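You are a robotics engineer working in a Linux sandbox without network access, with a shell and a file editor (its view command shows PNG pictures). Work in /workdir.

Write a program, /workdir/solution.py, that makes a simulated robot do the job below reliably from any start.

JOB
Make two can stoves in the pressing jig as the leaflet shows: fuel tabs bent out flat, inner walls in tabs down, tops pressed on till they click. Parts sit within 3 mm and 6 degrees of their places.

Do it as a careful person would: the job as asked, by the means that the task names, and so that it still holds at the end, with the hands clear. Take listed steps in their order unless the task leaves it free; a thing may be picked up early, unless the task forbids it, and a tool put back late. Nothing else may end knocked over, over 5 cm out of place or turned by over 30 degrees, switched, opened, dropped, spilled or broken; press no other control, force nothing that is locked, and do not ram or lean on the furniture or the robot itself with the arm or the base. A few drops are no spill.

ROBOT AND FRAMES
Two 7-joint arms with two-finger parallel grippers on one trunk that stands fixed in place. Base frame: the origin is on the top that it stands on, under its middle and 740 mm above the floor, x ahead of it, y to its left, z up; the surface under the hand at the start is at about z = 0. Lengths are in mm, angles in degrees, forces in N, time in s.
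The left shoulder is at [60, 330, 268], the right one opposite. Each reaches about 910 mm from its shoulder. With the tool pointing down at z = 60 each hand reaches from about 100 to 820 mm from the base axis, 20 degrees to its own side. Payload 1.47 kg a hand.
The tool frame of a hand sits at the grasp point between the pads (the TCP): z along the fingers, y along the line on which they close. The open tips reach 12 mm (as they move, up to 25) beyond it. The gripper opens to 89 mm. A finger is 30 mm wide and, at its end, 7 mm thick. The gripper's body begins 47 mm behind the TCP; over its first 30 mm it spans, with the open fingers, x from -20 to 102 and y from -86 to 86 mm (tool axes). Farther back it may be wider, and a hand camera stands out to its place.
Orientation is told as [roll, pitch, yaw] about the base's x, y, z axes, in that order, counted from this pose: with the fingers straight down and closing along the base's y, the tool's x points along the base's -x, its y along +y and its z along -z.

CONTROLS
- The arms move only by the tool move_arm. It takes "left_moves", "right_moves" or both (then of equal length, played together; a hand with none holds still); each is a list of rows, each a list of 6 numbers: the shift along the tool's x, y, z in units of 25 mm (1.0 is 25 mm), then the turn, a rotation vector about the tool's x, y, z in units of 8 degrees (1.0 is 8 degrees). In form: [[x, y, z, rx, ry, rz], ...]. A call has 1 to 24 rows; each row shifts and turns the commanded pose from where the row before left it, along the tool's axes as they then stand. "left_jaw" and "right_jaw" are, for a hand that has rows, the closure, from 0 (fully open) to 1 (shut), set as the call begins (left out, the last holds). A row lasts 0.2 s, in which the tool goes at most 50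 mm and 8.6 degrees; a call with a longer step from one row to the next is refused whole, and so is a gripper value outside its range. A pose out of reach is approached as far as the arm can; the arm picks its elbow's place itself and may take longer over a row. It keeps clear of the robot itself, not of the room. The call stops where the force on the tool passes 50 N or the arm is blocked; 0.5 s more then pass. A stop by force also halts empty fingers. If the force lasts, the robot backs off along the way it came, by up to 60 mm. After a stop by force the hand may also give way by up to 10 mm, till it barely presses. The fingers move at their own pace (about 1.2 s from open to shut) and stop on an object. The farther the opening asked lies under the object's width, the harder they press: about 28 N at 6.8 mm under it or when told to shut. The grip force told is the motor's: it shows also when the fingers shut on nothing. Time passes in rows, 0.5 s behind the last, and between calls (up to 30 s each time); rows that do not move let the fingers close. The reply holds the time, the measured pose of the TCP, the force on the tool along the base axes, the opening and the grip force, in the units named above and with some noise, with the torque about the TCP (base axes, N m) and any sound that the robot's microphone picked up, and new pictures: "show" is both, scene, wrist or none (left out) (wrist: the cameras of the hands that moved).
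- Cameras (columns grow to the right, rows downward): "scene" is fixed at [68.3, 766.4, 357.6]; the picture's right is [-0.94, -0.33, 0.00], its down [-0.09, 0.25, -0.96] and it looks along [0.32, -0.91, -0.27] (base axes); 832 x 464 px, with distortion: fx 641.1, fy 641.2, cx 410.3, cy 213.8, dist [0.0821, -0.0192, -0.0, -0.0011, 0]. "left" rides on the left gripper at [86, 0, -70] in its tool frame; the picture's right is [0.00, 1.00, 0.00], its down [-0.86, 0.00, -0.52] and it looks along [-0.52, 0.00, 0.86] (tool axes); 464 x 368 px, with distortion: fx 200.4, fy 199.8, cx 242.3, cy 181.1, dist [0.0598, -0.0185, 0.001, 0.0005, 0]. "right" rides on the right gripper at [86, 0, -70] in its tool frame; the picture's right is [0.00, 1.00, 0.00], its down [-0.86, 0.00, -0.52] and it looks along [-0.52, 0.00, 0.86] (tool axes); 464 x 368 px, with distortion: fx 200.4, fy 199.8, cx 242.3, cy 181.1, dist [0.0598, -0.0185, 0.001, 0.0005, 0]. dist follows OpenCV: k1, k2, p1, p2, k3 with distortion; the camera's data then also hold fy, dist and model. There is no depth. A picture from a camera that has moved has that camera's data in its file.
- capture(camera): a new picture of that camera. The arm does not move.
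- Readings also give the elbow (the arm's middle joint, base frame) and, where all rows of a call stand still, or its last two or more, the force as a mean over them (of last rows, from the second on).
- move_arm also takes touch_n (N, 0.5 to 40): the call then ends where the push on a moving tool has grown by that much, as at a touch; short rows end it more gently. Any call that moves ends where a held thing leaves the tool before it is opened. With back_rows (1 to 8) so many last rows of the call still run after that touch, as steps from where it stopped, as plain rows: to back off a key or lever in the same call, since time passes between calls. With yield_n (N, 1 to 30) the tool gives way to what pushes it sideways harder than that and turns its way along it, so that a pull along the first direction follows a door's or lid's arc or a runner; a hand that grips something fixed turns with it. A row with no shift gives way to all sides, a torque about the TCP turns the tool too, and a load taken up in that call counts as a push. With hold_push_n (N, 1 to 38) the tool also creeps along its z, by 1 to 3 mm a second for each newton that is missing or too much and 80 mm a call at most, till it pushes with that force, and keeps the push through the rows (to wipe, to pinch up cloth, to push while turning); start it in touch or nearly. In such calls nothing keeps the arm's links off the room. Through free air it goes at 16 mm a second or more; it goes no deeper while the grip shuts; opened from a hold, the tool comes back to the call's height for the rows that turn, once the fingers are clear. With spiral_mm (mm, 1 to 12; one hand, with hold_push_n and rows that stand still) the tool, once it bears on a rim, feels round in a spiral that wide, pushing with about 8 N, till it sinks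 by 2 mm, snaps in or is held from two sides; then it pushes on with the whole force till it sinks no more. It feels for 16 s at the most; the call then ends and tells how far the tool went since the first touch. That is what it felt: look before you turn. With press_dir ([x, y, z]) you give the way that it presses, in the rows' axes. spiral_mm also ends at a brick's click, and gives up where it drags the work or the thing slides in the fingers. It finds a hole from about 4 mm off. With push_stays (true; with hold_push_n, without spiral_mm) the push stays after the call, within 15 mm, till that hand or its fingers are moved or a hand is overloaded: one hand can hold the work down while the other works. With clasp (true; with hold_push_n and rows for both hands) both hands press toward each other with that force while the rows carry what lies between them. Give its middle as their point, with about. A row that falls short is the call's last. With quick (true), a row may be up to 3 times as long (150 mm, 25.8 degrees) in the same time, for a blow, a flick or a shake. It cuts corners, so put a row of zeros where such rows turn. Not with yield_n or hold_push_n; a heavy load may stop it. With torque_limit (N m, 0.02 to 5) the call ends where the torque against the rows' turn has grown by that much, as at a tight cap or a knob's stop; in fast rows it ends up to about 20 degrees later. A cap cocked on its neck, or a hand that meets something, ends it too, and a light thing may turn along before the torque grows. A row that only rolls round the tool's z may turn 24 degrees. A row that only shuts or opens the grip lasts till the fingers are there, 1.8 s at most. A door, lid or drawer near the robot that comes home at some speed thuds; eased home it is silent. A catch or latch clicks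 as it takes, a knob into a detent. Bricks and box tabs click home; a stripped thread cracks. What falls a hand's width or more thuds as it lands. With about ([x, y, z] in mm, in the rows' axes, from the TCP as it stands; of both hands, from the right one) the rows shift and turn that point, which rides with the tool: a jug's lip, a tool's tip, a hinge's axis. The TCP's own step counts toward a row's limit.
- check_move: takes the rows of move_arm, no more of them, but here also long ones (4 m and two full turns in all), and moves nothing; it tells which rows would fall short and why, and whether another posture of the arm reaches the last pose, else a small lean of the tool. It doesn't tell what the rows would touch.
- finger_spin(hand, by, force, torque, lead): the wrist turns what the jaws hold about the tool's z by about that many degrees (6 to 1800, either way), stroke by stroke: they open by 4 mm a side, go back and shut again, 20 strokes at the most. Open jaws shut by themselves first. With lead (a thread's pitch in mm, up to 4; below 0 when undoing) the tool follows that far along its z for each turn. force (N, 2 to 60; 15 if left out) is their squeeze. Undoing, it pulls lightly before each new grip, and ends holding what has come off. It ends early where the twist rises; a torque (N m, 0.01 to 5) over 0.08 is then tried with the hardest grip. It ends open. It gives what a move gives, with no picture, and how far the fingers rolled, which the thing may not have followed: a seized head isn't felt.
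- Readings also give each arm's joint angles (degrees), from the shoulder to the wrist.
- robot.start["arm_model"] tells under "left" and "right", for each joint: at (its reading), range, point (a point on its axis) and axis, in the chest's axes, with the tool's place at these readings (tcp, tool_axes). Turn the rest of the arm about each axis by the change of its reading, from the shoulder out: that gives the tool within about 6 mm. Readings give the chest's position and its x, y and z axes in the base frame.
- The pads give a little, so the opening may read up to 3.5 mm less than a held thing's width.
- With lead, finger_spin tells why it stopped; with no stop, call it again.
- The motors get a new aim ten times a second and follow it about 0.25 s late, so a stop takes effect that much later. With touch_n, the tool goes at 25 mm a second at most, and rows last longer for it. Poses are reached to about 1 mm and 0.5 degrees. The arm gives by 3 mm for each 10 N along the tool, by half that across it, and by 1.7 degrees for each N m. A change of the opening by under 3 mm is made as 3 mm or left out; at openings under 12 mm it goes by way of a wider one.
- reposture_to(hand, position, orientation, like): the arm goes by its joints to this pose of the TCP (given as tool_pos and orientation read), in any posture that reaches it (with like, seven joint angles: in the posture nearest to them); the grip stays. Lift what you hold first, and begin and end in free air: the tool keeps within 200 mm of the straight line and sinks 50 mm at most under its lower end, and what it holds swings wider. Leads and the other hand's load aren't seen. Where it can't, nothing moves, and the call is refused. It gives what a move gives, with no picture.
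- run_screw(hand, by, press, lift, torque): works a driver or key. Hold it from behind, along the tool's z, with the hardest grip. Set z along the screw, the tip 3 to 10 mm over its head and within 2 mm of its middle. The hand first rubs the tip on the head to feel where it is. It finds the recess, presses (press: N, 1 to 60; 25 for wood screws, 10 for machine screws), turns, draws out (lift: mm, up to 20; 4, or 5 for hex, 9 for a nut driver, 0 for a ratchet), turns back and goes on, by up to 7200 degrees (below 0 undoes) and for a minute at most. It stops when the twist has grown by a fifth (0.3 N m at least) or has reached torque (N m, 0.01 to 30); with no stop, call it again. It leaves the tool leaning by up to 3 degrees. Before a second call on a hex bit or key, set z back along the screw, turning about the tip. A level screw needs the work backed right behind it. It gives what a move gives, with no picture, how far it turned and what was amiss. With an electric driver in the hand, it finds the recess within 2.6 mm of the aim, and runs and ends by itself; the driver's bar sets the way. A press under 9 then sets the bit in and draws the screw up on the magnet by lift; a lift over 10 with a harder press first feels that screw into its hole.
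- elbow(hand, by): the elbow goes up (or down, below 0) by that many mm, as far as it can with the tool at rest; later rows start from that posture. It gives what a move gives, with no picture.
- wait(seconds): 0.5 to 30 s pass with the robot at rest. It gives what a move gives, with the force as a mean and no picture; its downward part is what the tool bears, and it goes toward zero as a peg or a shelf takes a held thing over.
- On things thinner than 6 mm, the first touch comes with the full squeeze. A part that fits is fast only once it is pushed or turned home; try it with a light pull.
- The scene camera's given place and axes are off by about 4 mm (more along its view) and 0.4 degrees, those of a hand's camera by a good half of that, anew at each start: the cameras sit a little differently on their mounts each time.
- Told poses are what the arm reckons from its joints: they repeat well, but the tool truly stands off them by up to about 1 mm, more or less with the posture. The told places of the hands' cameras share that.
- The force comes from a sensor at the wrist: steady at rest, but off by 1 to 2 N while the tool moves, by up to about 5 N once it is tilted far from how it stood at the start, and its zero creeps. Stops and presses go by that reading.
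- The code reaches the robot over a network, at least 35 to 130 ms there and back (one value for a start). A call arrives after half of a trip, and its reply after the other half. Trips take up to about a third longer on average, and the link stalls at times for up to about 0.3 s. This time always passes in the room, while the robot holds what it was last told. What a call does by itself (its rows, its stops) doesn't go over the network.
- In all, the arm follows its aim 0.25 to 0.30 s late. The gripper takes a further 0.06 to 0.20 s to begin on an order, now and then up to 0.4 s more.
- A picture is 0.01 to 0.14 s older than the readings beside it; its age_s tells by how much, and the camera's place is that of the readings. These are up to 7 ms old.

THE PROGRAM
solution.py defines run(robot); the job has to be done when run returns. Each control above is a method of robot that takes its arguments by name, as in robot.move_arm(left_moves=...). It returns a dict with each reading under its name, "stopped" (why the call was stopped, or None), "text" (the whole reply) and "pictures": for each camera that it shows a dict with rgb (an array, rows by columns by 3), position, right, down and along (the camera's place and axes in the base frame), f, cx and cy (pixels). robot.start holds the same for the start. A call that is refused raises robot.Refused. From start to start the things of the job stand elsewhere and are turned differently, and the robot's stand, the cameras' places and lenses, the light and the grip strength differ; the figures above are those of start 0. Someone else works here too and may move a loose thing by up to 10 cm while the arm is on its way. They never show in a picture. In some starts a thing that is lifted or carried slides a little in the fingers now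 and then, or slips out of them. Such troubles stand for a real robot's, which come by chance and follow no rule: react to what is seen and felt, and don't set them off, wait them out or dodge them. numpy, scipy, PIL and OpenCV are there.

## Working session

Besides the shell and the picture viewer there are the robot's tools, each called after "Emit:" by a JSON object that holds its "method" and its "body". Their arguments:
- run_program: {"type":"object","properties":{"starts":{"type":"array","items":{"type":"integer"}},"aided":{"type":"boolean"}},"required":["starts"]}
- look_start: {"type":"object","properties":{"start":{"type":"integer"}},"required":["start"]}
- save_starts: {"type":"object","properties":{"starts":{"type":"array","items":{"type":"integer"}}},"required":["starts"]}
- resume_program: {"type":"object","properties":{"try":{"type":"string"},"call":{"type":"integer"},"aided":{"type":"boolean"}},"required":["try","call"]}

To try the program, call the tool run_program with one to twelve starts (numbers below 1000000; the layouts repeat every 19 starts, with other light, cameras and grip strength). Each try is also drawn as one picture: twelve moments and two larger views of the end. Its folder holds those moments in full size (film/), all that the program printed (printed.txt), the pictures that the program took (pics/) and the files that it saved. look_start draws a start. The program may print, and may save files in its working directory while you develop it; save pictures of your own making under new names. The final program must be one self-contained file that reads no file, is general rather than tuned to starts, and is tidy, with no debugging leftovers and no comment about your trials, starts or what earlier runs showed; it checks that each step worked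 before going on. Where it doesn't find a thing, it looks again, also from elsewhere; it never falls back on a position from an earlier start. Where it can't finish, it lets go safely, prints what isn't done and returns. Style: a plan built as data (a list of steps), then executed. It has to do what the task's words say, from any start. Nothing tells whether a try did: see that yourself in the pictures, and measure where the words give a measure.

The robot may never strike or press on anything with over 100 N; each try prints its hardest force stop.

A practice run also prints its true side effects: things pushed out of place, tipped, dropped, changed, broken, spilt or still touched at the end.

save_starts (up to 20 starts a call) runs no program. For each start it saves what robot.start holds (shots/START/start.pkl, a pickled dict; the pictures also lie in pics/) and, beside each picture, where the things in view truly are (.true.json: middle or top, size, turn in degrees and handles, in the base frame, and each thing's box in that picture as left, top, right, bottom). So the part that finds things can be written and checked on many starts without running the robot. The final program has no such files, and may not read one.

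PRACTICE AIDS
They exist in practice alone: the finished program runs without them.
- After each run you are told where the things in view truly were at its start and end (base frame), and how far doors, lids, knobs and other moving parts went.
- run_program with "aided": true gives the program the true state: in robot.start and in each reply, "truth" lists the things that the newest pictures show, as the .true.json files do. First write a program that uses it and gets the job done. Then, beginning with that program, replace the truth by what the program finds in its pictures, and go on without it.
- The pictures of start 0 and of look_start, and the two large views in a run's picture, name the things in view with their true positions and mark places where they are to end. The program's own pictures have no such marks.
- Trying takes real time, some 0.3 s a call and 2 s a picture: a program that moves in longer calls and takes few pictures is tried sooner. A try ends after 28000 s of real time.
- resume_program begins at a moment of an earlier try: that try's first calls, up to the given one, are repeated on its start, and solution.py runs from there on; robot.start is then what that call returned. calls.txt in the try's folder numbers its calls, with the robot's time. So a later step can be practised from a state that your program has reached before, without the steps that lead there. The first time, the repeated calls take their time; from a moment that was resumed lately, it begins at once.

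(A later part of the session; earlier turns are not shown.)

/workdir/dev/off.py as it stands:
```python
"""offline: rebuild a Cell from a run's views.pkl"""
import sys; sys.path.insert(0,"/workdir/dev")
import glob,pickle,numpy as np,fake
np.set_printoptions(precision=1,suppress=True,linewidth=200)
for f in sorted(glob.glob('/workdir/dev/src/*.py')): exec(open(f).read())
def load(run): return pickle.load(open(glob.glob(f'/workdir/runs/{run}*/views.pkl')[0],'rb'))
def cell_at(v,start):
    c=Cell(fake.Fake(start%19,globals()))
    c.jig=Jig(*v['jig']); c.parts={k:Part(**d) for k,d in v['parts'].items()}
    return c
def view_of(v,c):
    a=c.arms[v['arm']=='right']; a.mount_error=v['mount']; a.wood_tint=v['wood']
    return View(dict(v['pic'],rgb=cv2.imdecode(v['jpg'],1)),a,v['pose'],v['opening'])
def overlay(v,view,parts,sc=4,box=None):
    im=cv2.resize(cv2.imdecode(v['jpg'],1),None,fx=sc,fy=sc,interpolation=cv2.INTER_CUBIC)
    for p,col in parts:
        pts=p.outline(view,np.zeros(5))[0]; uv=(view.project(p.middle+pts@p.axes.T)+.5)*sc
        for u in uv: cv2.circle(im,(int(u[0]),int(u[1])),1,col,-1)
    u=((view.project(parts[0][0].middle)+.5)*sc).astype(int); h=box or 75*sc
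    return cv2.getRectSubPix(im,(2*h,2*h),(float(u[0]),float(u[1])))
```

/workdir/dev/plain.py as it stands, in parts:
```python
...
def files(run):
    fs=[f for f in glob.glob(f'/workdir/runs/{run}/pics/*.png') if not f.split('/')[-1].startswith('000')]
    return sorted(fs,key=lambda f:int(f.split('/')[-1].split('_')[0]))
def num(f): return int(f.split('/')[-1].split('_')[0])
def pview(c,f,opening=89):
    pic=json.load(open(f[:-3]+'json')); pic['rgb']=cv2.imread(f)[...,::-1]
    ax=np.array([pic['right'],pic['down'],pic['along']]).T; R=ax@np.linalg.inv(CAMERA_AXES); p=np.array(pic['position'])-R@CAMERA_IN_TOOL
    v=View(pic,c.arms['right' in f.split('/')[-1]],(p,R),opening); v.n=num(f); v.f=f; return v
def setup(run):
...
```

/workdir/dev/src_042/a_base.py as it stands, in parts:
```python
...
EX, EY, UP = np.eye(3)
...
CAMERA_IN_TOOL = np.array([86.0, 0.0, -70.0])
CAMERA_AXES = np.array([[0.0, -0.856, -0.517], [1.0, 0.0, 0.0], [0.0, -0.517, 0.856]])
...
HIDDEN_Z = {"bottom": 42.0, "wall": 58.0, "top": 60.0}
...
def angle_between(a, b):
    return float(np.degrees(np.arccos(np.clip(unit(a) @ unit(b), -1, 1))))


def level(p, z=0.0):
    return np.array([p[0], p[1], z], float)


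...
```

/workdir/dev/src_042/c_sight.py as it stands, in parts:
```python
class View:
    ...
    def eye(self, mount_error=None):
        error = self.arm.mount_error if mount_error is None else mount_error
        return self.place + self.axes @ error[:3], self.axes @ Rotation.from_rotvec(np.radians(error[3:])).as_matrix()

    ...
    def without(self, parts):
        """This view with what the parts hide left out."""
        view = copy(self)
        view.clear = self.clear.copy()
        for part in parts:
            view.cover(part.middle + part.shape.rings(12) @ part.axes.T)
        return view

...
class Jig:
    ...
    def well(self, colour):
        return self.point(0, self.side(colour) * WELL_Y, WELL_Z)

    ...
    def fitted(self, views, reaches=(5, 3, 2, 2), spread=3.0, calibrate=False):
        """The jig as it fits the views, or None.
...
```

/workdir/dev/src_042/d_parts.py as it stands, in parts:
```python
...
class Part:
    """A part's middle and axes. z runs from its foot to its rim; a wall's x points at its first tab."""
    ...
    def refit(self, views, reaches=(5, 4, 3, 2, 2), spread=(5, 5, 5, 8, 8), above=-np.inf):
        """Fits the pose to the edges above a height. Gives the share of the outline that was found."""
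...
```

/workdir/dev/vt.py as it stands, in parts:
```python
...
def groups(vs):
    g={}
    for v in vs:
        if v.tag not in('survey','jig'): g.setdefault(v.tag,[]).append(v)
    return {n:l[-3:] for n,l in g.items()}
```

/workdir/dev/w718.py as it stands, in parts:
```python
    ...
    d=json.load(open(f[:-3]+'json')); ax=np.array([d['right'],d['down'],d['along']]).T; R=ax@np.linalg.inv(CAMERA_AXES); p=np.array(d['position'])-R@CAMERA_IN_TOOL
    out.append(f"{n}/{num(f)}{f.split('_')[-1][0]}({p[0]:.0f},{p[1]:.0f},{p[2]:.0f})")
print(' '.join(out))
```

Emit:
{"method": "run_program", "body": {"starts": [807,808,809,810,811,812,813,814,815,816,817,818], "aided": false}}

```text
start 807: the program ran to its end; ended at 1943 s after 1396 calls; force stops 0; side effects: none; picture: runs/042_start807/film.png
truly, at the start (base frame, mm): green can bottom middle [358.0, -245.0, 23.0], turned -156.0 degrees; green inner wall middle [221.0, 149.0, 27.0], turned 107.0 degrees; yellow can bottom middle [442.0, -77.0, 23.0], turned 159.0 degrees; yellow inner wall middle [192.0, -262.0, 27.0], turned 179.0 degrees; green can top middle [317.0, 219.0, 27.0], turned 41.0 degrees; yellow can top middle [335.0, -355.0, 27.0], turned -90.0 degrees; pressing jig middle [335.0, -55.0, 24.0], turned -90.0 degrees; stove making board middle [335.0, -55.0, 15.0], turned -90.0 degrees; stove leaflet middle [609.0, -42.0, 133.0], turned -90.0 degrees; green camp t-shirt middle [596.0, -485.0, 35.0], its own corners (two of the hem, then the upper outer ends) [[677.0, -489.0, 2.0], [601.0, -508.0, 1.0], [580.0, -386.0, 1.0], [657.0, -558.0, 3.0]], the middle of its top edge [504.0, -432.0, 2.0], 17% lying open
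truly, at the end (base frame, mm): green can bottom middle [322.0, 11.0, 43.0], turned -155.0 degrees; yellow can bottom middle [321.0, -121.0, 43.0], turned 172.0 degrees; yellow inner wall middle [320.0, -121.0, 48.0], turned -72.0 degrees; green can top middle [322.0, 11.0, 57.0], turned -17.0 degrees; yellow can top middle [321.0, -121.0, 57.0], turned -46.0 degrees; green camp t-shirt middle [596.0, -485.0, 35.0], its own corners (two of the hem, then the upper outer ends) [[677.0, -489.0, 2.0], [601.0, -508.0, 1.0], [580.0, -386.0, 1.0], [657.0, -558.0, 3.0]], the middle of its top edge [504.0, -432.0, 2.0], 17% lying open; checked dish towel middle [636.0, 402.0, 24.0], its own corners [[645.0, 270.0, 1.0], [587.0, 369.0, 1.0], [707.0, 518.0, 1.0], [688.0, 362.0, 14.0]], 19% lying open; cooker leaflet middle [528.0, 855.0, 243.0], turned -90.0 degrees
truly, parts that move: three dot green fuel tab turns from 0 (shut) to 90 (open) degrees: 25 at the start, 25 to 88.5 on the way, 88.5 at the end; one dot green fuel tab turns from 0 (shut) to 90 (open) degrees: 25 at the start, 25 to 92.5 on the way, 92.5 at the end; three dot yellow fuel tab turns from 0 (shut) to 90 (open) degrees: 25 at the start, 25 to 88.4 on the way, 88.3 at the end; two dot yellow fuel tab turns from 0 (shut) to 90 (open) degrees: 25 at the start, 25 to 88.6 on the way, 88.6 at the end; one dot yellow fuel tab turns from 0 (shut) to 90 (open) degrees: 25 at the start, 25 to 87.4 on the way, 87.4 at the end; two dot green fuel tab turns from 0 (shut) to 90 (open) degrees: 25 at the start, 25 to 92.7 on the way, 92.7 at the end

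start 808: the program ran to its end; ended at 2074 s after 1511 calls; force stops 0; side effects: none; picture: runs/042_start808/film.png
truly, at the start (base frame, mm): green can bottom middle [329.0, -285.0, 23.0], turned -141.0 degrees; green inner wall middle [125.0, 84.0, 24.0], turned 61.0 degrees; yellow can bottom middle [380.0, 111.0, 23.0], turned 70.0 degrees; yellow inner wall middle [215.0, -295.0, 27.0], turned 90.0 degrees; green can top middle [261.0, 289.0, 22.0], turned -129.0 degrees; yellow can top middle [285.0, -405.0, 27.0], turned -90.0 degrees; stove leaflet middle [564.0, -177.0, 133.0], turned -91.0 degrees; pressing jig middle [285.0, -105.0, 24.0], turned -90.0 degrees; stove making board middle [285.0, -105.0, 15.0], turned -90.0 degrees; one dot yellow fuel tab middle [201.0, -312.0, 42.0], turned to 25.0 degrees (shut 0.0, open 90.0); one dot green fuel tab middle [100.0, 76.0, 31.0], turned to 25.0 degrees (shut 0.0, open 90.0); checked dish towel middle [586.0, 352.0, 24.0], its own corners [[595.0, 220.0, 1.0], [537.0, 319.0, 1.0], [657.0, 468.0, 1.0], [639.0, 311.0, 14.0]], 19% lying open
truly, at the end (base frame, mm): green can bottom middle [277.0, -41.0, 43.0], turned -66.0 degrees; yellow can bottom middle [275.0, -171.0, 43.0], turned 26.0 degrees; yellow inner wall middle [275.0, -171.0, 48.0], turned 110.0 degrees; green can top middle [277.0, -41.0, 57.0], turned -159.0 degrees; yellow can top middle [275.0, -171.0, 57.0], turned 83.0 degrees; green camp t-shirt middle [546.0, -535.0, 35.0], its own corners (two of the hem, then the upper outer ends) [[627.0, -540.0, 2.0], [551.0, -558.0, 1.0], [530.0, -436.0, 1.0], [607.0, -608.0, 3.0]], the middle of its top edge [454.0, -483.0, 2.0], 17% lying open; checked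 dish towel middle [586.0, 352.0, 24.0], its own corners [[595.0, 220.0, 1.0], [537.0, 319.0, 1.0], [657.0, 468.0, 1.0], [639.0, 311.0, 14.0]], 19% lying open
truly, parts that move: one dot yellow fuel tab turns from 0 (shut) to 90 (open) degrees: 25 at the start, 25 to 89.2 on the way, 89.2 at the end; one dot green fuel tab turns from 0 (shut) to 90 (open) degrees: 25 at the start, 25 to 92.7 on the way, 92.7 at the end; two dot green fuel tab turns from 0 (shut) to 90 (open) degrees: 25 at the start, 25 to 92.5 on the way, 92.5 at the end; three dot green fuel tab turns from 0 (shut) to 90 (open) degrees: 25 at the start, 25 to 92.6 on the way, 92.6 at the end; three dot yellow fuel tab turns from 0 (shut) to 90 (open) degrees: 25 at the start, 25 to 88.4 on the way, 88.4 at the end; two dot yellow fuel tab turns from 0 (shut) to 90 (open) degrees: 25 at the start, 25 to 89.5 on the way, 89.5 at the end

start 809: the program ran to its end; ended at 1802 s after 1351 calls; force stops 0; side effects: none; picture: runs/042_start809/film.png
truly, at the start (base frame, mm): green can bottom middle [395.0, -255.0, 23.0], turned -90.0 degrees; green inner wall middle [265.0, 135.0, 27.0], turned 90.0 degrees; yellow can bottom middle [351.0, 155.0, 23.0], turned -166.0 degrees; yellow inner wall middle [188.0, -230.0, 27.0], turned 61.0 degrees; green can top middle [338.0, 329.0, 24.0], turned -96.0 degrees; yellow can top middle [315.0, -235.0, 27.0], turned 69.0 degrees; pressing jig middle [335.0, -55.0, 24.0], turned -90.0 degrees; stove making board middle [335.0, -55.0, 15.0], turned -90.0 degrees; stove leaflet middle [608.0, -60.0, 133.0], turned -91.0 degrees; two dot green fuel tab middle [287.0, 132.0, 42.0], turned to 25.0 degrees (shut 0.0, open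 90.0); checked dish towel middle [636.0, 402.0, 24.0], its own corners [[645.0, 270.0, 1.0], [587.0, 369.0, 1.0], [707.0, 518.0, 1.0], [688.0, 362.0, 14.0]], 19% lying open; three dot green fuel tab middle [257.0, 155.0, 42.0], turned to 25.0 degrees (shut 0.0, open 90.0); one dot green fuel tab middle [251.0, 118.0, 42.0], turned to 25.0 degrees (shut 0.0, open 90.0)
truly, at the end (base frame, mm): green can bottom middle [321.0, 11.0, 43.0], turned -75.0 degrees; green inner wall middle [320.0, 11.0, 48.0], turned 22.0 degrees; yellow can bottom middle [323.0, -120.0, 43.0], turned 177.0 degrees; yellow inner wall middle [323.0, -120.0, 48.0], turned 80.0 degrees; green can top middle [321.0, 11.0, 57.0], turned -171.0 degrees; yellow can top middle [323.0, -120.0, 57.0], turned 68.0 degrees; green camp t-shirt middle [596.0, -485.0, 35.0], its own corners (two of the hem, then the upper outer ends) [[677.0, -489.0, 2.0], [601.0, -508.0, 1.0], [580.0, -386.0, 1.0], [657.0, -558.0, 3.0]], the middle of its top edge [504.0, -432.0, 2.0], 17% lying open; checked dish towel middle [636.0, 402.0, 24.0], its own corners [[645.0, 270.0, 1.0], [587.0, 369.0, 1.0], [707.0, 518.0, 1.0], [688.0, 362.0, 14.0]], 19% lying open
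truly, parts that move: two dot green fuel tab turns from 0 (shut) to 90 (open) degrees: 25 at the start, 25 to 88.5 on the way, 88.5 at the end; three dot green fuel tab turns from 0 (shut) to 90 (open) degrees: 25 at the start, 25 to 92.6 on the way, 92.6 at the end; one dot green fuel tab turns from 0 (shut) to 90 (open) degrees: 25 at the start, 25 to 92.7 on the way, 92.7 at the end; one dot yellow fuel tab turns from 0 (shut) to 90 (open) degrees: 25 at the start, 25 to 92.7 on the way, 92.7 at the end; three dot yellow fuel tab turns from 0 (shut) to 90 (open) degrees: 25 at the start, 25 to 88.9 on the way, 88.9 at the end; two dot yellow fuel tab turns from 0 (shut) to 90 (open) degrees: 25 at the start, 25 to 87.7 on the way, 87.7 at the end

start 810: the program ran to its end; ended at 1865 s after 1387 calls; force stops 0; side effects: none; picture: runs/042_start810/film.png
truly, at the start (base frame, mm): green can bottom middle [331.0, -137.0, 23.0], turned 175.0 degrees; green inner wall middle [214.0, 222.0, 27.0], turned -21.0 degrees; yellow can bottom middle [436.0, 86.0, 23.0], turned 85.0 degrees; yellow inner wall middle [226.0, -138.0, 27.0], turned 169.0 degrees; green can top middle [300.0, 364.0, 27.0], turned -32.0 degrees; yellow can top middle [335.0, -255.0, 27.0], turned -90.0 degrees; stove leaflet middle [609.0, 14.0, 133.0], turned -89.0 degrees; pressing jig middle [335.0, 45.0, 24.0], turned -90.0 degrees; stove making board middle [335.0, 45.0, 15.0], turned -90.0 degrees; one dot yellow fuel tab middle [240.0, -155.0, 42.0], turned to 25.0 degrees (shut 0.0, open 90.0); three dot green fuel tab middle [236.0, 222.0, 42.0], turned to 25.0 degrees (shut 0.0, open 90.0); checked dish towel middle [636.0, 502.0, 24.0], its own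 corners [[645.0, 370.0, 1.0], [587.0, 469.0, 1.0], [707.0, 618.0, 1.0], [689.0, 461.0, 14.0]], 19% lying open; green camp t-shirt middle [596.0, -385.0, 35.0], its own corners (two of the hem, then the upper outer ends) [[677.0, -390.0, 2.0], [601.0, -408.0, 1.0], [580.0, -286.0, 1.0], [657.0, -458.0, 3.0]], the middle of its top edge [504.0, -333.0, 2.0], 17% lying open
truly, at the end (base frame, mm): yellow can bottom middle [321.0, -20.0, 43.0], turned 82.0 degrees; yellow inner wall middle [321.0, -21.0, 48.0], turned -41.0 degrees; yellow can top middle [321.0, -20.0, 57.0], turned -30.0 degrees; green camp t-shirt middle [596.0, -385.0, 35.0], its own corners (two of the hem, then the upper outer ends) [[677.0, -390.0, 2.0], [601.0, -408.0, 1.0], [580.0, -286.0, 1.0], [657.0, -458.0, 3.0]], the middle of its top edge [504.0, -333.0, 2.0], 17% lying open
truly, parts that move: one dot yellow fuel tab turns from 0 (shut) to 90 (open) degrees: 25 at the start, 25 to 92.1 on the way, 92.1 at the end; three dot green fuel tab turns from 0 (shut) to 90 (open) degrees: 25 at the start, 25 to 91.9 on the way, 91.9 at the end; one dot green fuel tab turns from 0 (shut) to 90 (open) degrees: 25 at the start, 25 to 87.4 on the way, 87.4 at the end; two dot green fuel tab turns from 0 (shut) to 90 (open) degrees: 25 at the start, 25 to 87.6 on the way, 87.6 at the end; three dot yellow fuel tab turns from 0 (shut) to 90 (open) degrees: 25 at the start, 25 to 92.1 on the way, 92.1 at the end; two dot yellow fuel tab turns from 0 (shut) to 90 (open) degrees: 25 at the start, 25 to 92 on the way, 92 at the end

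start 811: the program ran to its end; ended at 1866 s after 1384 calls; force stops 0; side effects: none; picture: runs/042_start811/film.png
truly, at the start (base frame, mm): green can bottom middle [436.0, -218.0, 23.0], turned 87.0 degrees; green inner wall middle [228.0, 99.0, 27.0], turned 26.0 degrees; yellow can bottom middle [358.0, 88.0, 23.0], turned 139.0 degrees; yellow inner wall middle [265.0, -295.0, 27.0], turned 90.0 degrees; green can top middle [362.0, 285.0, 23.0], turned -173.0 degrees; yellow can top middle [335.0, -405.0, 27.0], turned -90.0 degrees; checked dish towel middle [636.0, 352.0, 24.0], its own corners [[645.0, 220.0, 1.0], [587.0, 319.0, 1.0], [707.0, 468.0, 1.0], [689.0, 311.0, 14.0]], 19% lying open; pressing jig middle [335.0, -105.0, 24.0], turned -90.0 degrees; three dot green fuel tab middle [243.0, 115.0, 42.0], turned to 25.0 degrees (shut 0.0, open 90.0); stove making board middle [335.0, -105.0, 15.0], turned -90.0 degrees; two dot green fuel tab middle [234.0, 78.0, 42.0], turned to 25.0 degrees (shut 0.0, open 90.0); one dot yellow fuel tab middle [251.0, -312.0, 42.0], turned to 25.0 degrees (shut 0.0, open 90.0); one dot green fuel tab middle [207.0, 104.0, 42.0], turned to 25.0 degrees (shut 0.0, open 90.0); stove leaflet middle [610.0, -75.0, 133.0], turned -92.0 degrees
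truly, at the end (base frame, mm): green can bottom middle [322.0, -41.0, 43.0], turned 86.0 degrees; green inner wall middle [322.0, -41.0, 48.0], turned 50.0 degrees; yellow can bottom middle [321.0, -170.0, 43.0], turned 135.0 degrees; yellow inner wall middle [321.0, -169.0, 48.0], turned 138.0 degrees; green can top middle [322.0, -41.0, 57.0], turned 172.0 degrees; yellow can top middle [321.0, -170.0, 57.0], turned -90.0 degrees; green camp t-shirt middle [596.0, -535.0, 35.0], its own corners (two of the hem, then the upper outer ends) [[677.0, -540.0, 2.0], [601.0, -558.0, 1.0], [580.0, -436.0, 1.0], [657.0, -608.0, 3.0]], the middle of its top edge [504.0, -483.0, 2.0], 17% lying open; checked dish towel middle [636.0, 352.0, 24.0], its own corners [[645.0, 220.0, 1.0], [587.0, 319.0, 1.0], [707.0, 468.0, 1.0], [689.0, 311.0, 14.0]], 19% lying open
truly, parts that move: three dot green fuel tab turns from 0 (shut) to 90 (open) degrees: 25 at the start, 25 to 88.1 on the way, 88.1 at the end; two dot green fuel tab turns from 0 (shut) to 90 (open) degrees: 25 at the start, 25 to 89.2 on the way, 89.2 at the end; one dot yellow fuel tab turns from 0 (shut) to 90 (open) degrees: 25 at the start, 25 to 92.6 on the way, 92.6 at the end; one dot green fuel tab turns from 0 (shut) to 90 (open) degrees: 25 at the start, 25 to 88.2 on the way, 88.2 at the end; three dot yellow fuel tab turns from 0 (shut) to 90 (open) degrees: 25 at the start, 25 to 88 on the way, 88 at the end; two dot yellow fuel tab turns from 0 (shut) to 90 (open) degrees: 25 at the start, 25 to 89 on the way, 89 at the end

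start 812: the program ran to its end; ended at 2027 s after 1416 calls; force stops 0; side effects: none; picture: runs/042_start812/film.png
truly, at the start (base frame, mm): green can bottom middle [377.0, -244.0, 23.0], turned -90.0 degrees; green inner wall middle [165.0, 152.0, 23.0], turned 20.0 degrees; yellow can bottom middle [445.0, -30.0, 23.0], turned 155.0 degrees; yellow inner wall middle [205.0, -247.0, 27.0], turned -142.0 degrees; green can top middle [349.0, 230.0, 27.0], turned -136.0 degrees; yellow can top middle [335.0, -355.0, 27.0], turned -90.0 degrees; stove leaflet middle [608.0, -62.0, 133.0], turned -88.0 degrees; pressing jig middle [335.0, -55.0, 24.0], turned -90.0 degrees; stove making board middle [335.0, -55.0, 15.0], turned -90.0 degrees; three dot yellow fuel tab middle [194.0, -266.0, 42.0], turned to 25.0 degrees (shut 0.0, open 90.0); checked dish towel middle [636.0, 402.0, 24.0], its own corners [[645.0, 270.0, 1.0], [587.0, 369.0, 1.0], [707.0, 518.0, 1.0], [689.0, 361.0, 14.0]], 19% lying open
truly, at the end (base frame, mm): green can bottom middle [321.0, 11.0, 43.0], turned -81.0 degrees; yellow can bottom middle [322.0, -121.0, 43.0], turned 155.0 degrees; yellow inner wall middle [322.0, -121.0, 48.0], turned -37.0 degrees; green can top middle [321.0, 11.0, 57.0], turned -136.0 degrees; yellow can top middle [322.0, -121.0, 57.0], turned -1.0 degrees; green camp t-shirt middle [596.0, -485.0, 35.0], its own corners (two of the hem, then the upper outer ends) [[677.0, -490.0, 2.0], [601.0, -508.0, 1.0], [580.0, -386.0, 1.0], [657.0, -558.0, 3.0]], the middle of its top edge [504.0, -433.0, 2.0], 17% lying open; checked dish towel middle [636.0, 402.0, 24.0], its own corners [[645.0, 270.0, 1.0], [587.0, 369.0, 1.0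], [707.0, 518.0, 1.0], [689.0, 361.0, 14.0]], 19% lying open; cooker leaflet middle [529.0, 855.0, 243.0], turned -90.0 degrees
truly, parts that move: three dot yellow fuel tab turns from 0 (shut) to 90 (open) degrees: 25 at the start, 25 to 92.6 on the way, 92.6 at the end; one dot green fuel tab turns from 0 (shut) to 90 (open) degrees: 25 at the start, 25 to 92.8 on the way, 92.7 at the end; two dot green fuel tab turns from 0 (shut) to 90 (open) degrees: 25 at the start, 25 to 87.4 on the way, 87.4 at the end; two dot yellow fuel tab turns from 0 (shut) to 90 (open) degrees: 25 at the start, 25 to 92.7 on the way, 92.7 at the end; three dot green fuel tab turns from 0 (shut) to 90 (open) degrees: 25 at the start, 25 to 92.5 on the way, 92.5 at the end; one dot yellow fuel tab turns from 0 (shut) to 90 (open) degrees: 25 at the start, 25 to 92.9 on the way, 92.9 at the end

start 813: the program ran to its end; ended at 1856 s after 1338 calls; force stops 0; side effects: none; picture: runs/042_start813/film.png
truly, at the start (base frame, mm): green can bottom middle [358.0, -234.0, 23.0], turned -59.0 degrees; green inner wall middle [203.0, 120.0, 27.0], turned -29.0 degrees; yellow can bottom middle [340.0, 142.0, 23.0], turned 104.0 degrees; yellow inner wall middle [222.0, -242.0, 27.0], turned -144.0 degrees; green can top middle [353.0, 334.0, 23.0], turned 79.0 degrees; yellow can top middle [335.0, -355.0, 27.0], turned -90.0 degrees; pressing jig middle [335.0, -55.0, 24.0], turned -90.0 degrees; stove making board middle [335.0, -55.0, 15.0], turned -90.0 degrees; stove leaflet middle [604.0, -82.0, 133.0], turned -90.0 degrees; three dot green fuel tab middle [225.0, 117.0, 42.0], turned to 25.0 degrees (shut 0.0, open 90.0); checked dish towel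 middle [636.0, 402.0, 24.0], its own corners [[645.0, 270.0, 1.0], [587.0, 369.0, 1.0], [707.0, 518.0, 1.0], [688.0, 362.0, 14.0]], 19% lying open
truly, at the end (base frame, mm): yellow can bottom middle [324.0, -120.0, 43.0], turned 88.0 degrees; yellow inner wall middle [324.0, -121.0, 48.0], turned -51.0 degrees; yellow can top middle [324.0, -120.0, 57.0], turned 0.0 degrees; green camp t-shirt middle [596.0, -485.0, 35.0], its own corners (two of the hem, then the upper outer ends) [[677.0, -489.0, 2.0], [601.0, -508.0, 1.0], [580.0, -386.0, 1.0], [657.0, -558.0, 3.0]], the middle of its top edge [504.0, -432.0, 2.0], 17% lying open
truly, parts that move: three dot green fuel tab turns from 0 (shut) to 90 (open) degrees: 25 at the start, 25 to 88.4 on the way, 88.4 at the end; one dot green fuel tab turns from 0 (shut) to 90 (open) degrees: 25 at the start, 25 to 88.7 on the way, 88.7 at the end; two dot green fuel tab turns from 0 (shut) to 90 (open) degrees: 25 at the start, 25 to 90.1 on the way, 90.1 at the end; three dot yellow fuel tab turns from 0 (shut) to 90 (open) degrees: 25 at the start, 25 to 88 on the way, 88 at the end; two dot yellow fuel tab turns from 0 (shut) to 90 (open) degrees: 25 at the start, 25 to 88 on the way, 88 at the end; one dot yellow fuel tab turns from 0 (shut) to 90 (open) degrees: 25 at the start, 25 to 89.4 on the way, 89.4 at the end

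start 814: the program ran to its end; ended at 2111 s after 1566 calls; force stops 0; side effects: none; picture: runs/042_start814/film.png
truly, at the start (base frame, mm): green can bottom middle [446.0, -289.0, 23.0], turned -88.0 degrees; green inner wall middle [227.0, 47.0, 27.0], turned 28.0 degrees; yellow can bottom middle [440.0, -157.0, 23.0], turned 2.0 degrees; yellow inner wall middle [193.0, -338.0, 27.0], turned 63.0 degrees; green can top middle [315.0, 214.0, 27.0], turned 121.0 degrees; yellow can top middle [335.0, -455.0, 27.0], turned -90.0 degrees; pressing jig middle [335.0, -155.0, 24.0], turned -90.0 degrees; two dot yellow fuel tab middle [211.0, -351.0, 42.0], turned to 25.0 degrees (shut 0.0, open 90.0); stove making board middle [335.0, -155.0, 15.0], turned -90.0 degrees; stove leaflet middle [603.0, -102.0, 133.0], turned -90.0 degrees; three dot green fuel tab middle [241.0, 64.0, 42.0], turned to 25.0 degrees (shut 0.0, open 90.0)
truly, at the end (base frame, mm): green can bottom middle [321.0, -91.0, 43.0], turned -75.0 degrees; green inner wall middle [321.0, -90.0, 48.0], turned -136.0 degrees; yellow can bottom middle [319.0, -220.0, 43.0], turned -11.0 degrees; yellow inner wall middle [319.0, -221.0, 48.0], turned 51.0 degrees; green can top middle [321.0, -91.0, 57.0], turned 65.0 degrees; yellow can top middle [319.0, -220.0, 57.0], turned 0.0 degrees; green camp t-shirt middle [596.0, -585.0, 35.0], its own corners (two of the hem, then the upper outer ends) [[677.0, -589.0, 2.0], [601.0, -608.0, 1.0], [580.0, -486.0, 1.0], [657.0, -658.0, 3.0]], the middle of its top edge [504.0, -532.0, 2.0], 17% lying open; checked dish towel middle [636.0, 302.0, 24.0], its own corners [[645.0, 170.0, 1.0], [587.0, 269.0, 1.0], [707.0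, 418.0, 1.0], [688.0, 262.0, 14.0]], 19% lying open; cooker leaflet middle [528.0, 755.0, 243.0], turned -90.0 degrees
truly, parts that move: two dot yellow fuel tab turns from 0 (shut) to 90 (open) degrees: 25 at the start, 25 to 88.6 on the way, 88.6 at the end; three dot green fuel tab turns from 0 (shut) to 90 (open) degrees: 25 at the start, 25 to 88.5 on the way, 88.5 at the end; two dot green fuel tab turns from 0 (shut) to 90 (open) degrees: 25 at the start, 25 to 92.5 on the way, 92.5 at the end; one dot green fuel tab turns from 0 (shut) to 90 (open) degrees: 25 at the start, 25 to 89.2 on the way, 89.1 at the end; one dot yellow fuel tab turns from 0 (shut) to 90 (open) degrees: 25 at the start, 25 to 92.7 on the way, 92.7 at the end; three dot yellow fuel tab turns from 0 (shut) to 90 (open) degrees: 25 at the start, 25 to 88.2 on the way, 88.2 at the end
Trouble at 'put the green top on': the green top does not sit in its place

start 815: the program ran to its end; ended at 1938 s after 1443 calls; force stops 0; side effects: none; picture: runs/042_start815/film.png
truly, at the start (base frame, mm): green can bottom middle [437.0, -96.0, 23.0], turned 100.0 degrees; green inner wall middle [203.0, 118.0, 27.0], turned -152.0 degrees; yellow can bottom middle [448.0, 20.0, 23.0], turned -127.0 degrees; yellow inner wall middle [265.0, -245.0, 27.0], turned 90.0 degrees; green can top middle [335.0, 245.0, 27.0], turned -90.0 degrees; yellow can top middle [335.0, -355.0, 27.0], turned -90.0 degrees; stove leaflet middle [612.0, -65.0, 133.0], turned -88.0 degrees; pressing jig middle [335.0, -55.0, 24.0], turned -90.0 degrees; stove making board middle [335.0, -55.0, 15.0], turned -90.0 degrees; two dot yellow fuel tab middle [287.0, -248.0, 42.0],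 turned to 25.0 degrees (shut 0.0, open 90.0); one dot green fuel tab middle [224.0, 114.0, 42.0], turned to 25.0 degrees (shut 0.0, open 90.0)
truly, at the end (base frame, mm): green can bottom middle [324.0, 11.0, 43.0], turned 100.0 degrees; green inner wall middle [324.0, 11.0, 48.0], turned -87.0 degrees; yellow can bottom middle [324.0, -121.0, 43.0], turned -127.0 degrees; yellow inner wall middle [324.0, -121.0, 48.0], turned 98.0 degrees; green can top middle [324.0, 11.0, 57.0], turned -90.0 degrees; yellow can top middle [324.0, -121.0, 57.0], turned -90.0 degrees; green camp t-shirt middle [596.0, -485.0, 35.0], its own corners (two of the hem, then the upper outer ends) [[677.0, -490.0, 2.0], [601.0, -508.0, 1.0], [580.0, -386.0, 1.0], [657.0, -558.0, 3.0]], the middle of its top edge [504.0, -433.0, 2.0], 17% lying open; checked dish towel middle [636.0, 402.0, 24.0], its own corners [[645.0, 270.0, 1.0], [587.0, 369.0, 1.0], [707.0, 518.0, 1.0], [689.0, 361.0, 14.0]], 19% lying open; cooker leaflet middle [529.0, 855.0, 243.0], turned -90.0 degrees
truly, parts that move: two dot yellow fuel tab turns from 0 (shut) to 90 (open) degrees: 25 at the start, 25 to 88.2 on the way, 88.2 at the end; one dot green fuel tab turns from 0 (shut) to 90 (open) degrees: 25 at the start, 25 to 87.8 on the way, 87.8 at the end; two dot green fuel tab turns from 0 (shut) to 90 (open) degrees: 25 at the start, 25 to 87.7 on the way, 87.7 at the end; three dot green fuel tab turns from 0 (shut) to 90 (open) degrees: 25 at the start, 25 to 88.1 on the way, 88.1 at the end; three dot yellow fuel tab turns from 0 (shut) to 90 (open) degrees: 25 at the start, 25 to 88 on the way, 88 at the end; one dot yellow fuel tab turns from 0 (shut) to 90 (open) degrees: 25 at the start,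 25 to 92.6 on the way, 92.6 at the end

start 816: the program ran to its end; ended at 1816 s after 1365 calls; force stops 0; side effects: none; picture: runs/042_start816/film.png
truly, at the start (base frame, mm): green can bottom middle [433.0, -143.0, 23.0], turned 9.0 degrees; green inner wall middle [265.0, 235.0, 27.0], turned 90.0 degrees; yellow can bottom middle [380.0, 228.0, 23.0], turned -44.0 degrees; yellow inner wall middle [265.0, -145.0, 27.0], turned 90.0 degrees; green can top middle [354.0, 362.0, 27.0], turned 41.0 degrees; yellow can top middle [335.0, -255.0, 27.0], turned -90.0 degrees; stove leaflet middle [609.0, 77.0, 133.0], turned -90.0 degrees; pressing jig middle [335.0, 45.0, 24.0], turned -90.0 degrees; stove making board middle [335.0, 45.0, 15.0], turned -90.0 degrees; cooker leaflet middle [529.0, 955.0, 243.0], turned -90.0 degrees; green camp t-shirt middle [596.0, -385.0, 35.0], its own corners (two of the hem, then the upper outer ends) [[677.0, -390.0, 2.0], [601.0, -408.0, 1.0], [580.0, -286.0, 1.0], [657.0, -458.0, 3.0]], the middle of its top edge [504.0, -333.0, 2.0], 17% lying open
truly, at the end (base frame, mm): green can bottom middle [322.0, 111.0, 43.0], turned 9.0 degrees; green inner wall middle [322.0, 111.0, 48.0], turned 82.0 degrees; yellow can bottom middle [325.0, -20.0, 43.0], turned -73.0 degrees; yellow inner wall middle [325.0, -20.0, 48.0], turned 98.0 degrees; green can top middle [322.0, 111.0, 57.0], turned 41.0 degrees; yellow can top middle [325.0, -20.0, 57.0], turned -75.0 degrees; green camp t-shirt middle [596.0, -385.0, 35.0], its own corners (two of the hem, then the upper outer ends) [[677.0, -390.0, 2.0], [601.0, -408.0, 1.0], [580.0, -286.0, 1.0], [657.0, -458.0, 3.0]], the middle of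 its top edge [504.0, -333.0, 2.0], 17% lying open; checked dish towel middle [636.0, 502.0, 24.0], its own corners [[645.0, 370.0, 1.0], [587.0, 469.0, 1.0], [707.0, 618.0, 1.0], [689.0, 461.0, 14.0]], 19% lying open; cooker leaflet middle [529.0, 955.0, 243.0], turned -90.0 degrees
truly, parts that move: one dot green fuel tab turns from 0 (shut) to 90 (open) degrees: 25 at the start, 25 to 92.4 on the way, 92.4 at the end; three dot green fuel tab turns from 0 (shut) to 90 (open) degrees: 25 at the start, 25 to 89.1 on the way, 89.1 at the end; two dot yellow fuel tab turns from 0 (shut) to 90 (open) degrees: 25 at the start, 25 to 88.8 on the way, 88.7 at the end; three dot yellow fuel tab turns from 0 (shut) to 90 (open) degrees: 25 at the start, 25 to 92.4 on the way, 92.4 at the end; one dot yellow fuel tab turns from 0 (shut) to 90 (open) degrees: 25 at the start, 25 to 92.5 on the way, 92.5 at the end; two dot green fuel tab turns from 0 (shut) to 90 (open) degrees: 25 at the start, 25 to 92.6 on the way, 92.6 at the end

start 817: the program ran to its end; ended at 1879 s after 1362 calls; force stops 0; side effects: none; picture: runs/042_start817/film.png
truly, at the start (base frame, mm): green can bottom middle [449.0, -75.0, 23.0], turned -59.0 degrees; green inner wall middle [201.0, 151.0, 27.0], turned -97.0 degrees; yellow can bottom middle [443.0, 27.0, 23.0], turned 94.0 degrees; yellow inner wall middle [170.0, -256.0, 23.0], turned 69.0 degrees; green can top middle [352.0, 288.0, 27.0], turned -124.0 degrees; yellow can top middle [335.0, -355.0, 27.0], turned -90.0 degrees; pressing jig middle [335.0, -55.0, 24.0], turned -90.0 degrees; stove making board middle [335.0, -55.0, 15.0], turned -90.0 degrees; stove leaflet middle [610.0, -55.0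, 133.0], turned -90.0 degrees; one dot green fuel tab middle [217.0, 166.0, 42.0], turned to 25.0 degrees (shut 0.0, open 90.0); three dot green fuel tab middle [206.0, 130.0, 42.0], turned to 25.0 degrees (shut 0.0, open 90.0)
truly, at the end (base frame, mm): green can bottom middle [323.0, 11.0, 43.0], turned -62.0 degrees; yellow can bottom middle [322.0, -121.0, 43.0], turned 92.0 degrees; yellow inner wall middle [323.0, -121.0, 48.0], turned 18.0 degrees; green can top middle [323.0, 11.0, 57.0], turned -126.0 degrees; yellow can top middle [322.0, -121.0, 57.0], turned -89.0 degrees; green camp t-shirt middle [596.0, -485.0, 35.0], its own corners (two of the hem, then the upper outer ends) [[677.0, -489.0, 2.0], [601.0, -508.0, 1.0], [580.0, -386.0, 1.0], [657.0, -558.0, 3.0]], the middle of its top edge [504.0, -432.0, 2.0], 17% lying open; checked dish towel middle [636.0, 402.0, 24.0], its own corners [[645.0, 270.0, 1.0], [587.0, 369.0, 1.0], [707.0, 518.0, 1.0], [688.0, 362.0, 14.0]], 19% lying open; cooker leaflet middle [528.0, 855.0, 243.0], turned -90.0 degrees
truly, parts that move: one dot green fuel tab turns from 0 (shut) to 90 (open) degrees: 25 at the start, 25 to 87.9 on the way, 87.9 at the end; three dot green fuel tab turns from 0 (shut) to 90 (open) degrees: 25 at the start, 25 to 89 on the way, 89 at the end; two dot green fuel tab turns from 0 (shut) to 90 (open) degrees: 25 at the start, 25 to 92.4 on the way, 92.4 at the end; three dot yellow fuel tab turns from 0 (shut) to 90 (open) degrees: 25 at the start, 25 to 89.4 on the way, 89.4 at the end; one dot yellow fuel tab turns from 0 (shut) to 90 (open) degrees: 25 at the start, 25 to 92.7 on the way, 92.7 at the end; two dot yellow fuel tab turns from 0 (shut) to 90 (open) degrees: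 25 at the start, 25 to 88.9 on the way, 88.9 at the end

start 818: the program ran to its end; ended at 1839 s after 1395 calls; force stops 0; side effects: none; picture: runs/042_start818/film.png
truly, at the start (base frame, mm): green can bottom middle [441.0, -251.0, 23.0], turned -166.0 degrees; green inner wall middle [265.0, 85.0, 27.0], turned 90.0 degrees; yellow can bottom middle [439.0, -84.0, 23.0], turned -2.0 degrees; yellow inner wall middle [265.0, -295.0, 27.0], turned 90.0 degrees; green can top middle [345.0, 169.0, 27.0], turned 165.0 degrees; yellow can top middle [335.0, -405.0, 27.0], turned -90.0 degrees; three dot yellow fuel tab middle [257.0, -275.0, 42.0], turned to 25.0 degrees (shut 0.0, open 90.0); one dot yellow fuel tab middle [252.0, -312.0, 42.0], turned to 25.0 degrees (shut 0.0, open 90.0); pressing jig middle [335.0, -105.0, 24.0], turned -90.0 degrees; one dot green fuel tab middle [251.0, 68.0, 42.0], turned to 25.0 degrees (shut 0.0, open 90.0); stove making board middle [335.0, -105.0, 15.0], turned -90.0 degrees; stove leaflet middle [611.0, -79.0, 133.0], turned -91.0 degrees; green camp t-shirt middle [596.0, -535.0, 35.0], its own corners (two of the hem, then the upper outer ends) [[677.0, -539.0, 2.0], [601.0, -558.0, 1.0], [580.0, -436.0, 1.0], [657.0, -608.0, 3.0]], the middle of its top edge [504.0, -482.0, 2.0], 17% lying open
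truly, at the end (base frame, mm): green can bottom middle [324.0, -41.0, 43.0], turned -150.0 degrees; green inner wall middle [324.0, -41.0, 48.0], turned 83.0 degrees; yellow can bottom middle [327.0, -170.0, 43.0], turned -31.0 degrees; green can top middle [324.0, -41.0, 57.0], turned 121.0 degrees; yellow can top middle [327.0, -170.0, 57.0], turned -45.0 degrees; green camp t-shirt middle [596.0, -535.0, 35.0], its own corners (two of the hem, then the upper outer ends) [[677.0, -539.0, 2.0], [601.0, -558.0, 1.0], [580.0, -436.0, 1.0], [657.0, -608.0, 3.0]], the middle of its top edge [504.0, -482.0, 2.0], 17% lying open; checked dish towel middle [636.0, 352.0, 24.0], its own corners [[645.0, 220.0, 1.0], [587.0, 319.0, 1.0], [707.0, 468.0, 1.0], [688.0, 312.0, 14.0]], 19% lying open
truly, parts that move: three dot yellow fuel tab turns from 0 (shut) to 90 (open) degrees: 25 at the start, 25 to 88.9 on the way, 88.9 at the end; one dot yellow fuel tab turns from 0 (shut) to 90 (open) degrees: 25 at the start, 25 to 92.5 on the way, 92.5 at the end; one dot green fuel tab turns from 0 (shut) to 90 (open) degrees: 25 at the start, 25 to 88.5 on the way, 88.5 at the end; three dot green fuel tab turns from 0 (shut) to 90 (open) degrees: 25 at the start, 25 to 92.9 on the way, 92.8 at the end; two dot green fuel tab turns from 0 (shut) to 90 (open) degrees: 25 at the start, 25 to 92.3 on the way, 92.3 at the end; two dot yellow fuel tab turns from 0 (shut) to 90 (open) degrees: 25 at the start, 25 to 87.9 on the way, 87.9 at the end
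```

```bash
cd /workdir/runs; python3 ../dev/endcheck.py 042 "{807:((322,11),(321,-121)),808:((277,-41),(275,-171)),809:((321,11),(323,-120)),810:((321,111),(321,-20)),811:((322,-41),(321,-170)),812:((321,11),(322,-121)),813:((322,11),(324,-120)),814:((321,-91),(319,-220)),815:((324,11),(324,-121)),816:((322,111),(325,-20)),817:((323,11),(322,-121)),818:((324,-41),(327,-170))}"; cd ../dev; cat > m042.py <<'EOF'
from plain import *
def aimed(f,p):
    c=json.load(open(f[:-3]+'json')); d=np.array(p)-c['position']; v=[d@c[k] for k in('right','down','along')]
    return min(np.linalg.norm(np.array([a,-.25,1])/np.linalg.norm([a,-.25,1])*d-v) for a in(-.75,-.4,0,.4,.75) for d in(135,155,175))<13
for s,xy in ((810,(321,111)),(813,(322,11)),(814,(321,-91))):
    c,fs,sv=setup(f'042_start{s}'); ok=[aimed(f,[*xy,60]) for f in fs]; groups=[]; i=len(fs)-3
    while i>=0:
        if all(ok[i:i+3]): groups.append(i); i-=3
        else: i-=1
    print(s,[num(fs[g]) for g in groups])
    for g in groups[:(2 if s!=814 else 4)][::-1]:
        vs=[pview(c,f) for f in fs[g:g+3]]
        p=Part('top','green',np.array([*xy,59],float),np.eye(3)); found=p.refit(vs,above=HIDDEN_Z['top'])
        j=replace(c.jig,middle=level(np.array(xy)-[0,65])).fitted([v.without([p]) for v in vs])
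        print('  pic',num(fs[g]),'top',p.middle,'tilt',round(angle_between(p.axis,UP),1),'outline',round(found,2),'well',j and j.well('green')[:2])
    if s==814: print([ (num(f),) for f in fs[groups[4]:groups[0]+3]]); open('g814.txt','w').write(' '.join(fs[groups[3]-1:groups[0]+3]))
EOF
python3 m042.py
```

```text
810 [1337, 1306, 1249, 1163, 1101]
  pic 1306 top [317.7 110.4  57.3] tilt 0.3 outline 0.88 well [318.1 110.3]
  pic 1337 top [317.2 110.8  56.3] tilt 0.4 outline 0.88 well [318.  110.1]
813 [1291, 1252, 1193, 1107, 1045]
  pic 1252 top [324.3  10.6  58. ] tilt 0.8 outline 0.92 well [323.8  10.3]
  pic 1291 top [323.1  10.8  56.2] tilt 0.3 outline 0.84 well [323.9  10. ]
814 [1522, 1487, 1442, 1403, 1363, 1326, 1313, 1257, 1169, 1065]
  pic 1403 top [322.5 -91.   62. ] tilt 0.8 outline 0.33 well [321.9 -90.6]
  pic 1442 top [322.2 -90.6  60.6] tilt 1.1 outline 0.4 well [321.9 -90.6]
  pic 1487 top [322.7 -90.2  57.7] tilt 0.6 outline 0.85 well [322.  -90.5]
  pic 1522 top [321.4 -91.   56.5] tilt 0.7 outline 0.84 well [322.1 -90.5]
[(1363,), (1367,), (1371,), (1377,), (1380,), (1383,), (1386,), (1391,), (1394,), (1397,), (1400,), (1403,), (1407,), (1411,), (1417,), (1420,), (1423,), (1426,), (1430,), (1433,), (1436,), (1439,), (1442,), (1446,), (1450,), (1454,), (1463,), (1487,), (1491,), (1495,), (1522,), (1526,), (1530,)]
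```

View /workdir/dev/end_042.png

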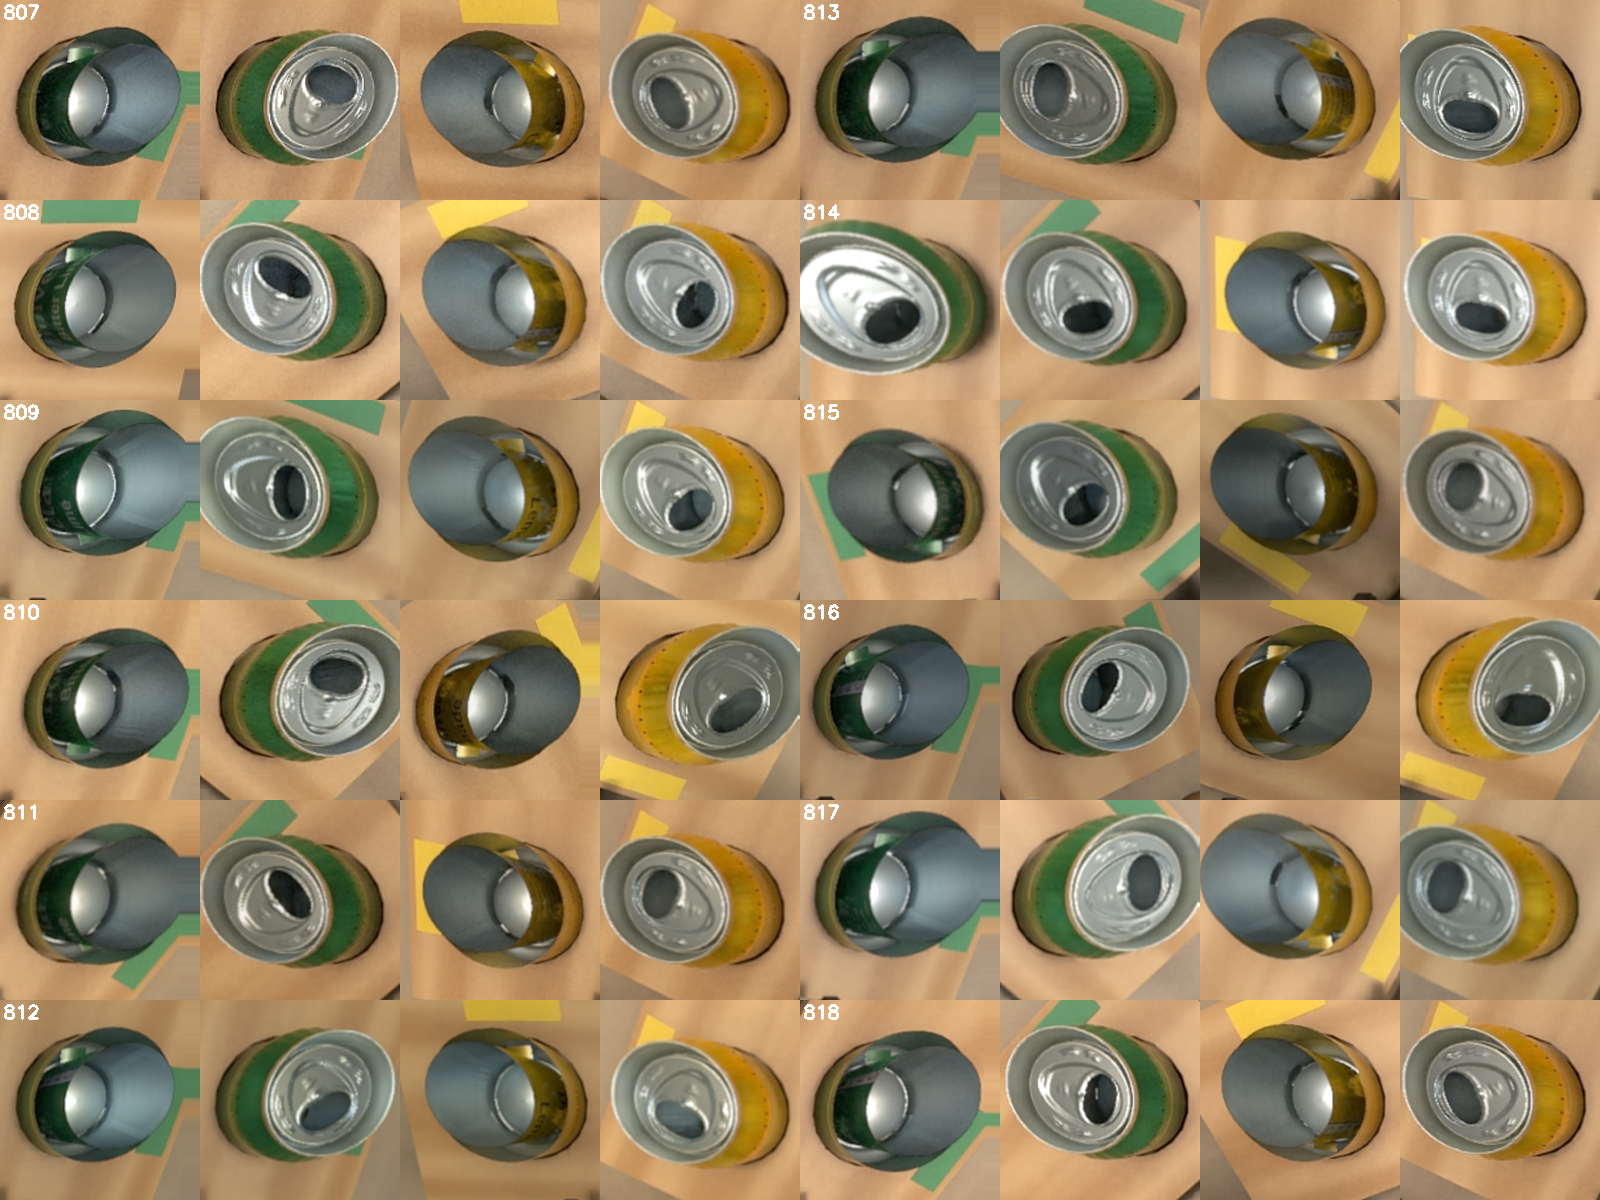

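```bash
cd /workdir/dev; python3 - <<'EOF'
from plain import *
fs=[f for f in files('042_start814') if 1265<num(f)<1470]
out=[]
for f in fs:
    d=json.load(open(f[:-3]+'json')); ax=np.array([d['right'],d['down'],d['along']]).T; R=ax@np.linalg.inv(CAMERA_AXES); p=np.array(d['position'])-R@CAMERA_IN_TOOL
    out.append(f"{num(f)}{f.split('_')[-1][0]}({p[0]:.0f},{p[1]:.0f},{p[2]:.0f})")
print(' '.join(out))
F={num(f):f for f in fs}
def crop(f,p,h=60):
    c=json.load(open(f[:-3]+'json')); d=np.array(p)-c['position']; x,y,z=[d@c[k] for k in('right','down','along')]; x/=z;y/=z
    h=int(200*h/z); im=cv2.resize(cv2.getRectSubPix(cv2.imread(f),(2*h,2*h),(float(c['cx']+c['f']*x),float(c['cy']+c['fy']*y))),(260,260),interpolation=cv2.INTER_CUBIC)
    cv2.putText(im,str(num(f)),(3,18),0,.6,(255,255,255),2); return im
ns=[n for n in F if 1285<n<1335][-8:]+[1454,1463]
ims=[crop(F[n],[321,-91,70]) for n in ns][:10]
while len(ims)<10: ims.append(ims[0]*0)
cv2.imwrite('m814.png',np.vstack([np.hstack(ims[:5]),np.hstack(ims[5:])]))
EOF
```

```text
1269l(402,139,80) 1273l(332,332,80) 1277l(396,295,80) 1281l(313,214,94) 1289l(321,-90,131) 1313l(352,7,81) 1317l(419,-110,81) 1322l(220,-75,81) 1326l(220,-76,81) 1330l(323,11,81) 1334l(420,-111,81) 1338l(280,290,250) 1341l(400,180,250) 1344l(259,60,251) 1347l(400,-69,250) 1351r(280,-601,250) 1354r(400,-491,250) 1357r(260,-371,250) 1360r(400,-241,250) 1363r(410,-139,79) 1367r(283,-185,79) 1371r(353,6,79) 1377l(379,290,250) 1380l(290,180,250) 1383l(399,59,251) 1386l(280,-70,251) 1391r(381,-602,250) 1394r(290,-491,250) 1397r(400,-371,251) 1400r(280,-241,250) 1403r(389,-167,79) 1407r(285,-185,79) 1411r(385,-12,79) 1417l(280,290,251) 1420l(399,180,250) 1423l(259,60,250) 1426l(400,-70,250) 1430r(280,-601,251) 1433r(401,-491,250) 1436r(260,-371,250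) 1439r(400,-241,250) 1442r(420,-139,80) 1446r(273,-193,80) 1450r(349,15,80) 1454r(351,-99,129) 1463r(323,-91,131)
```

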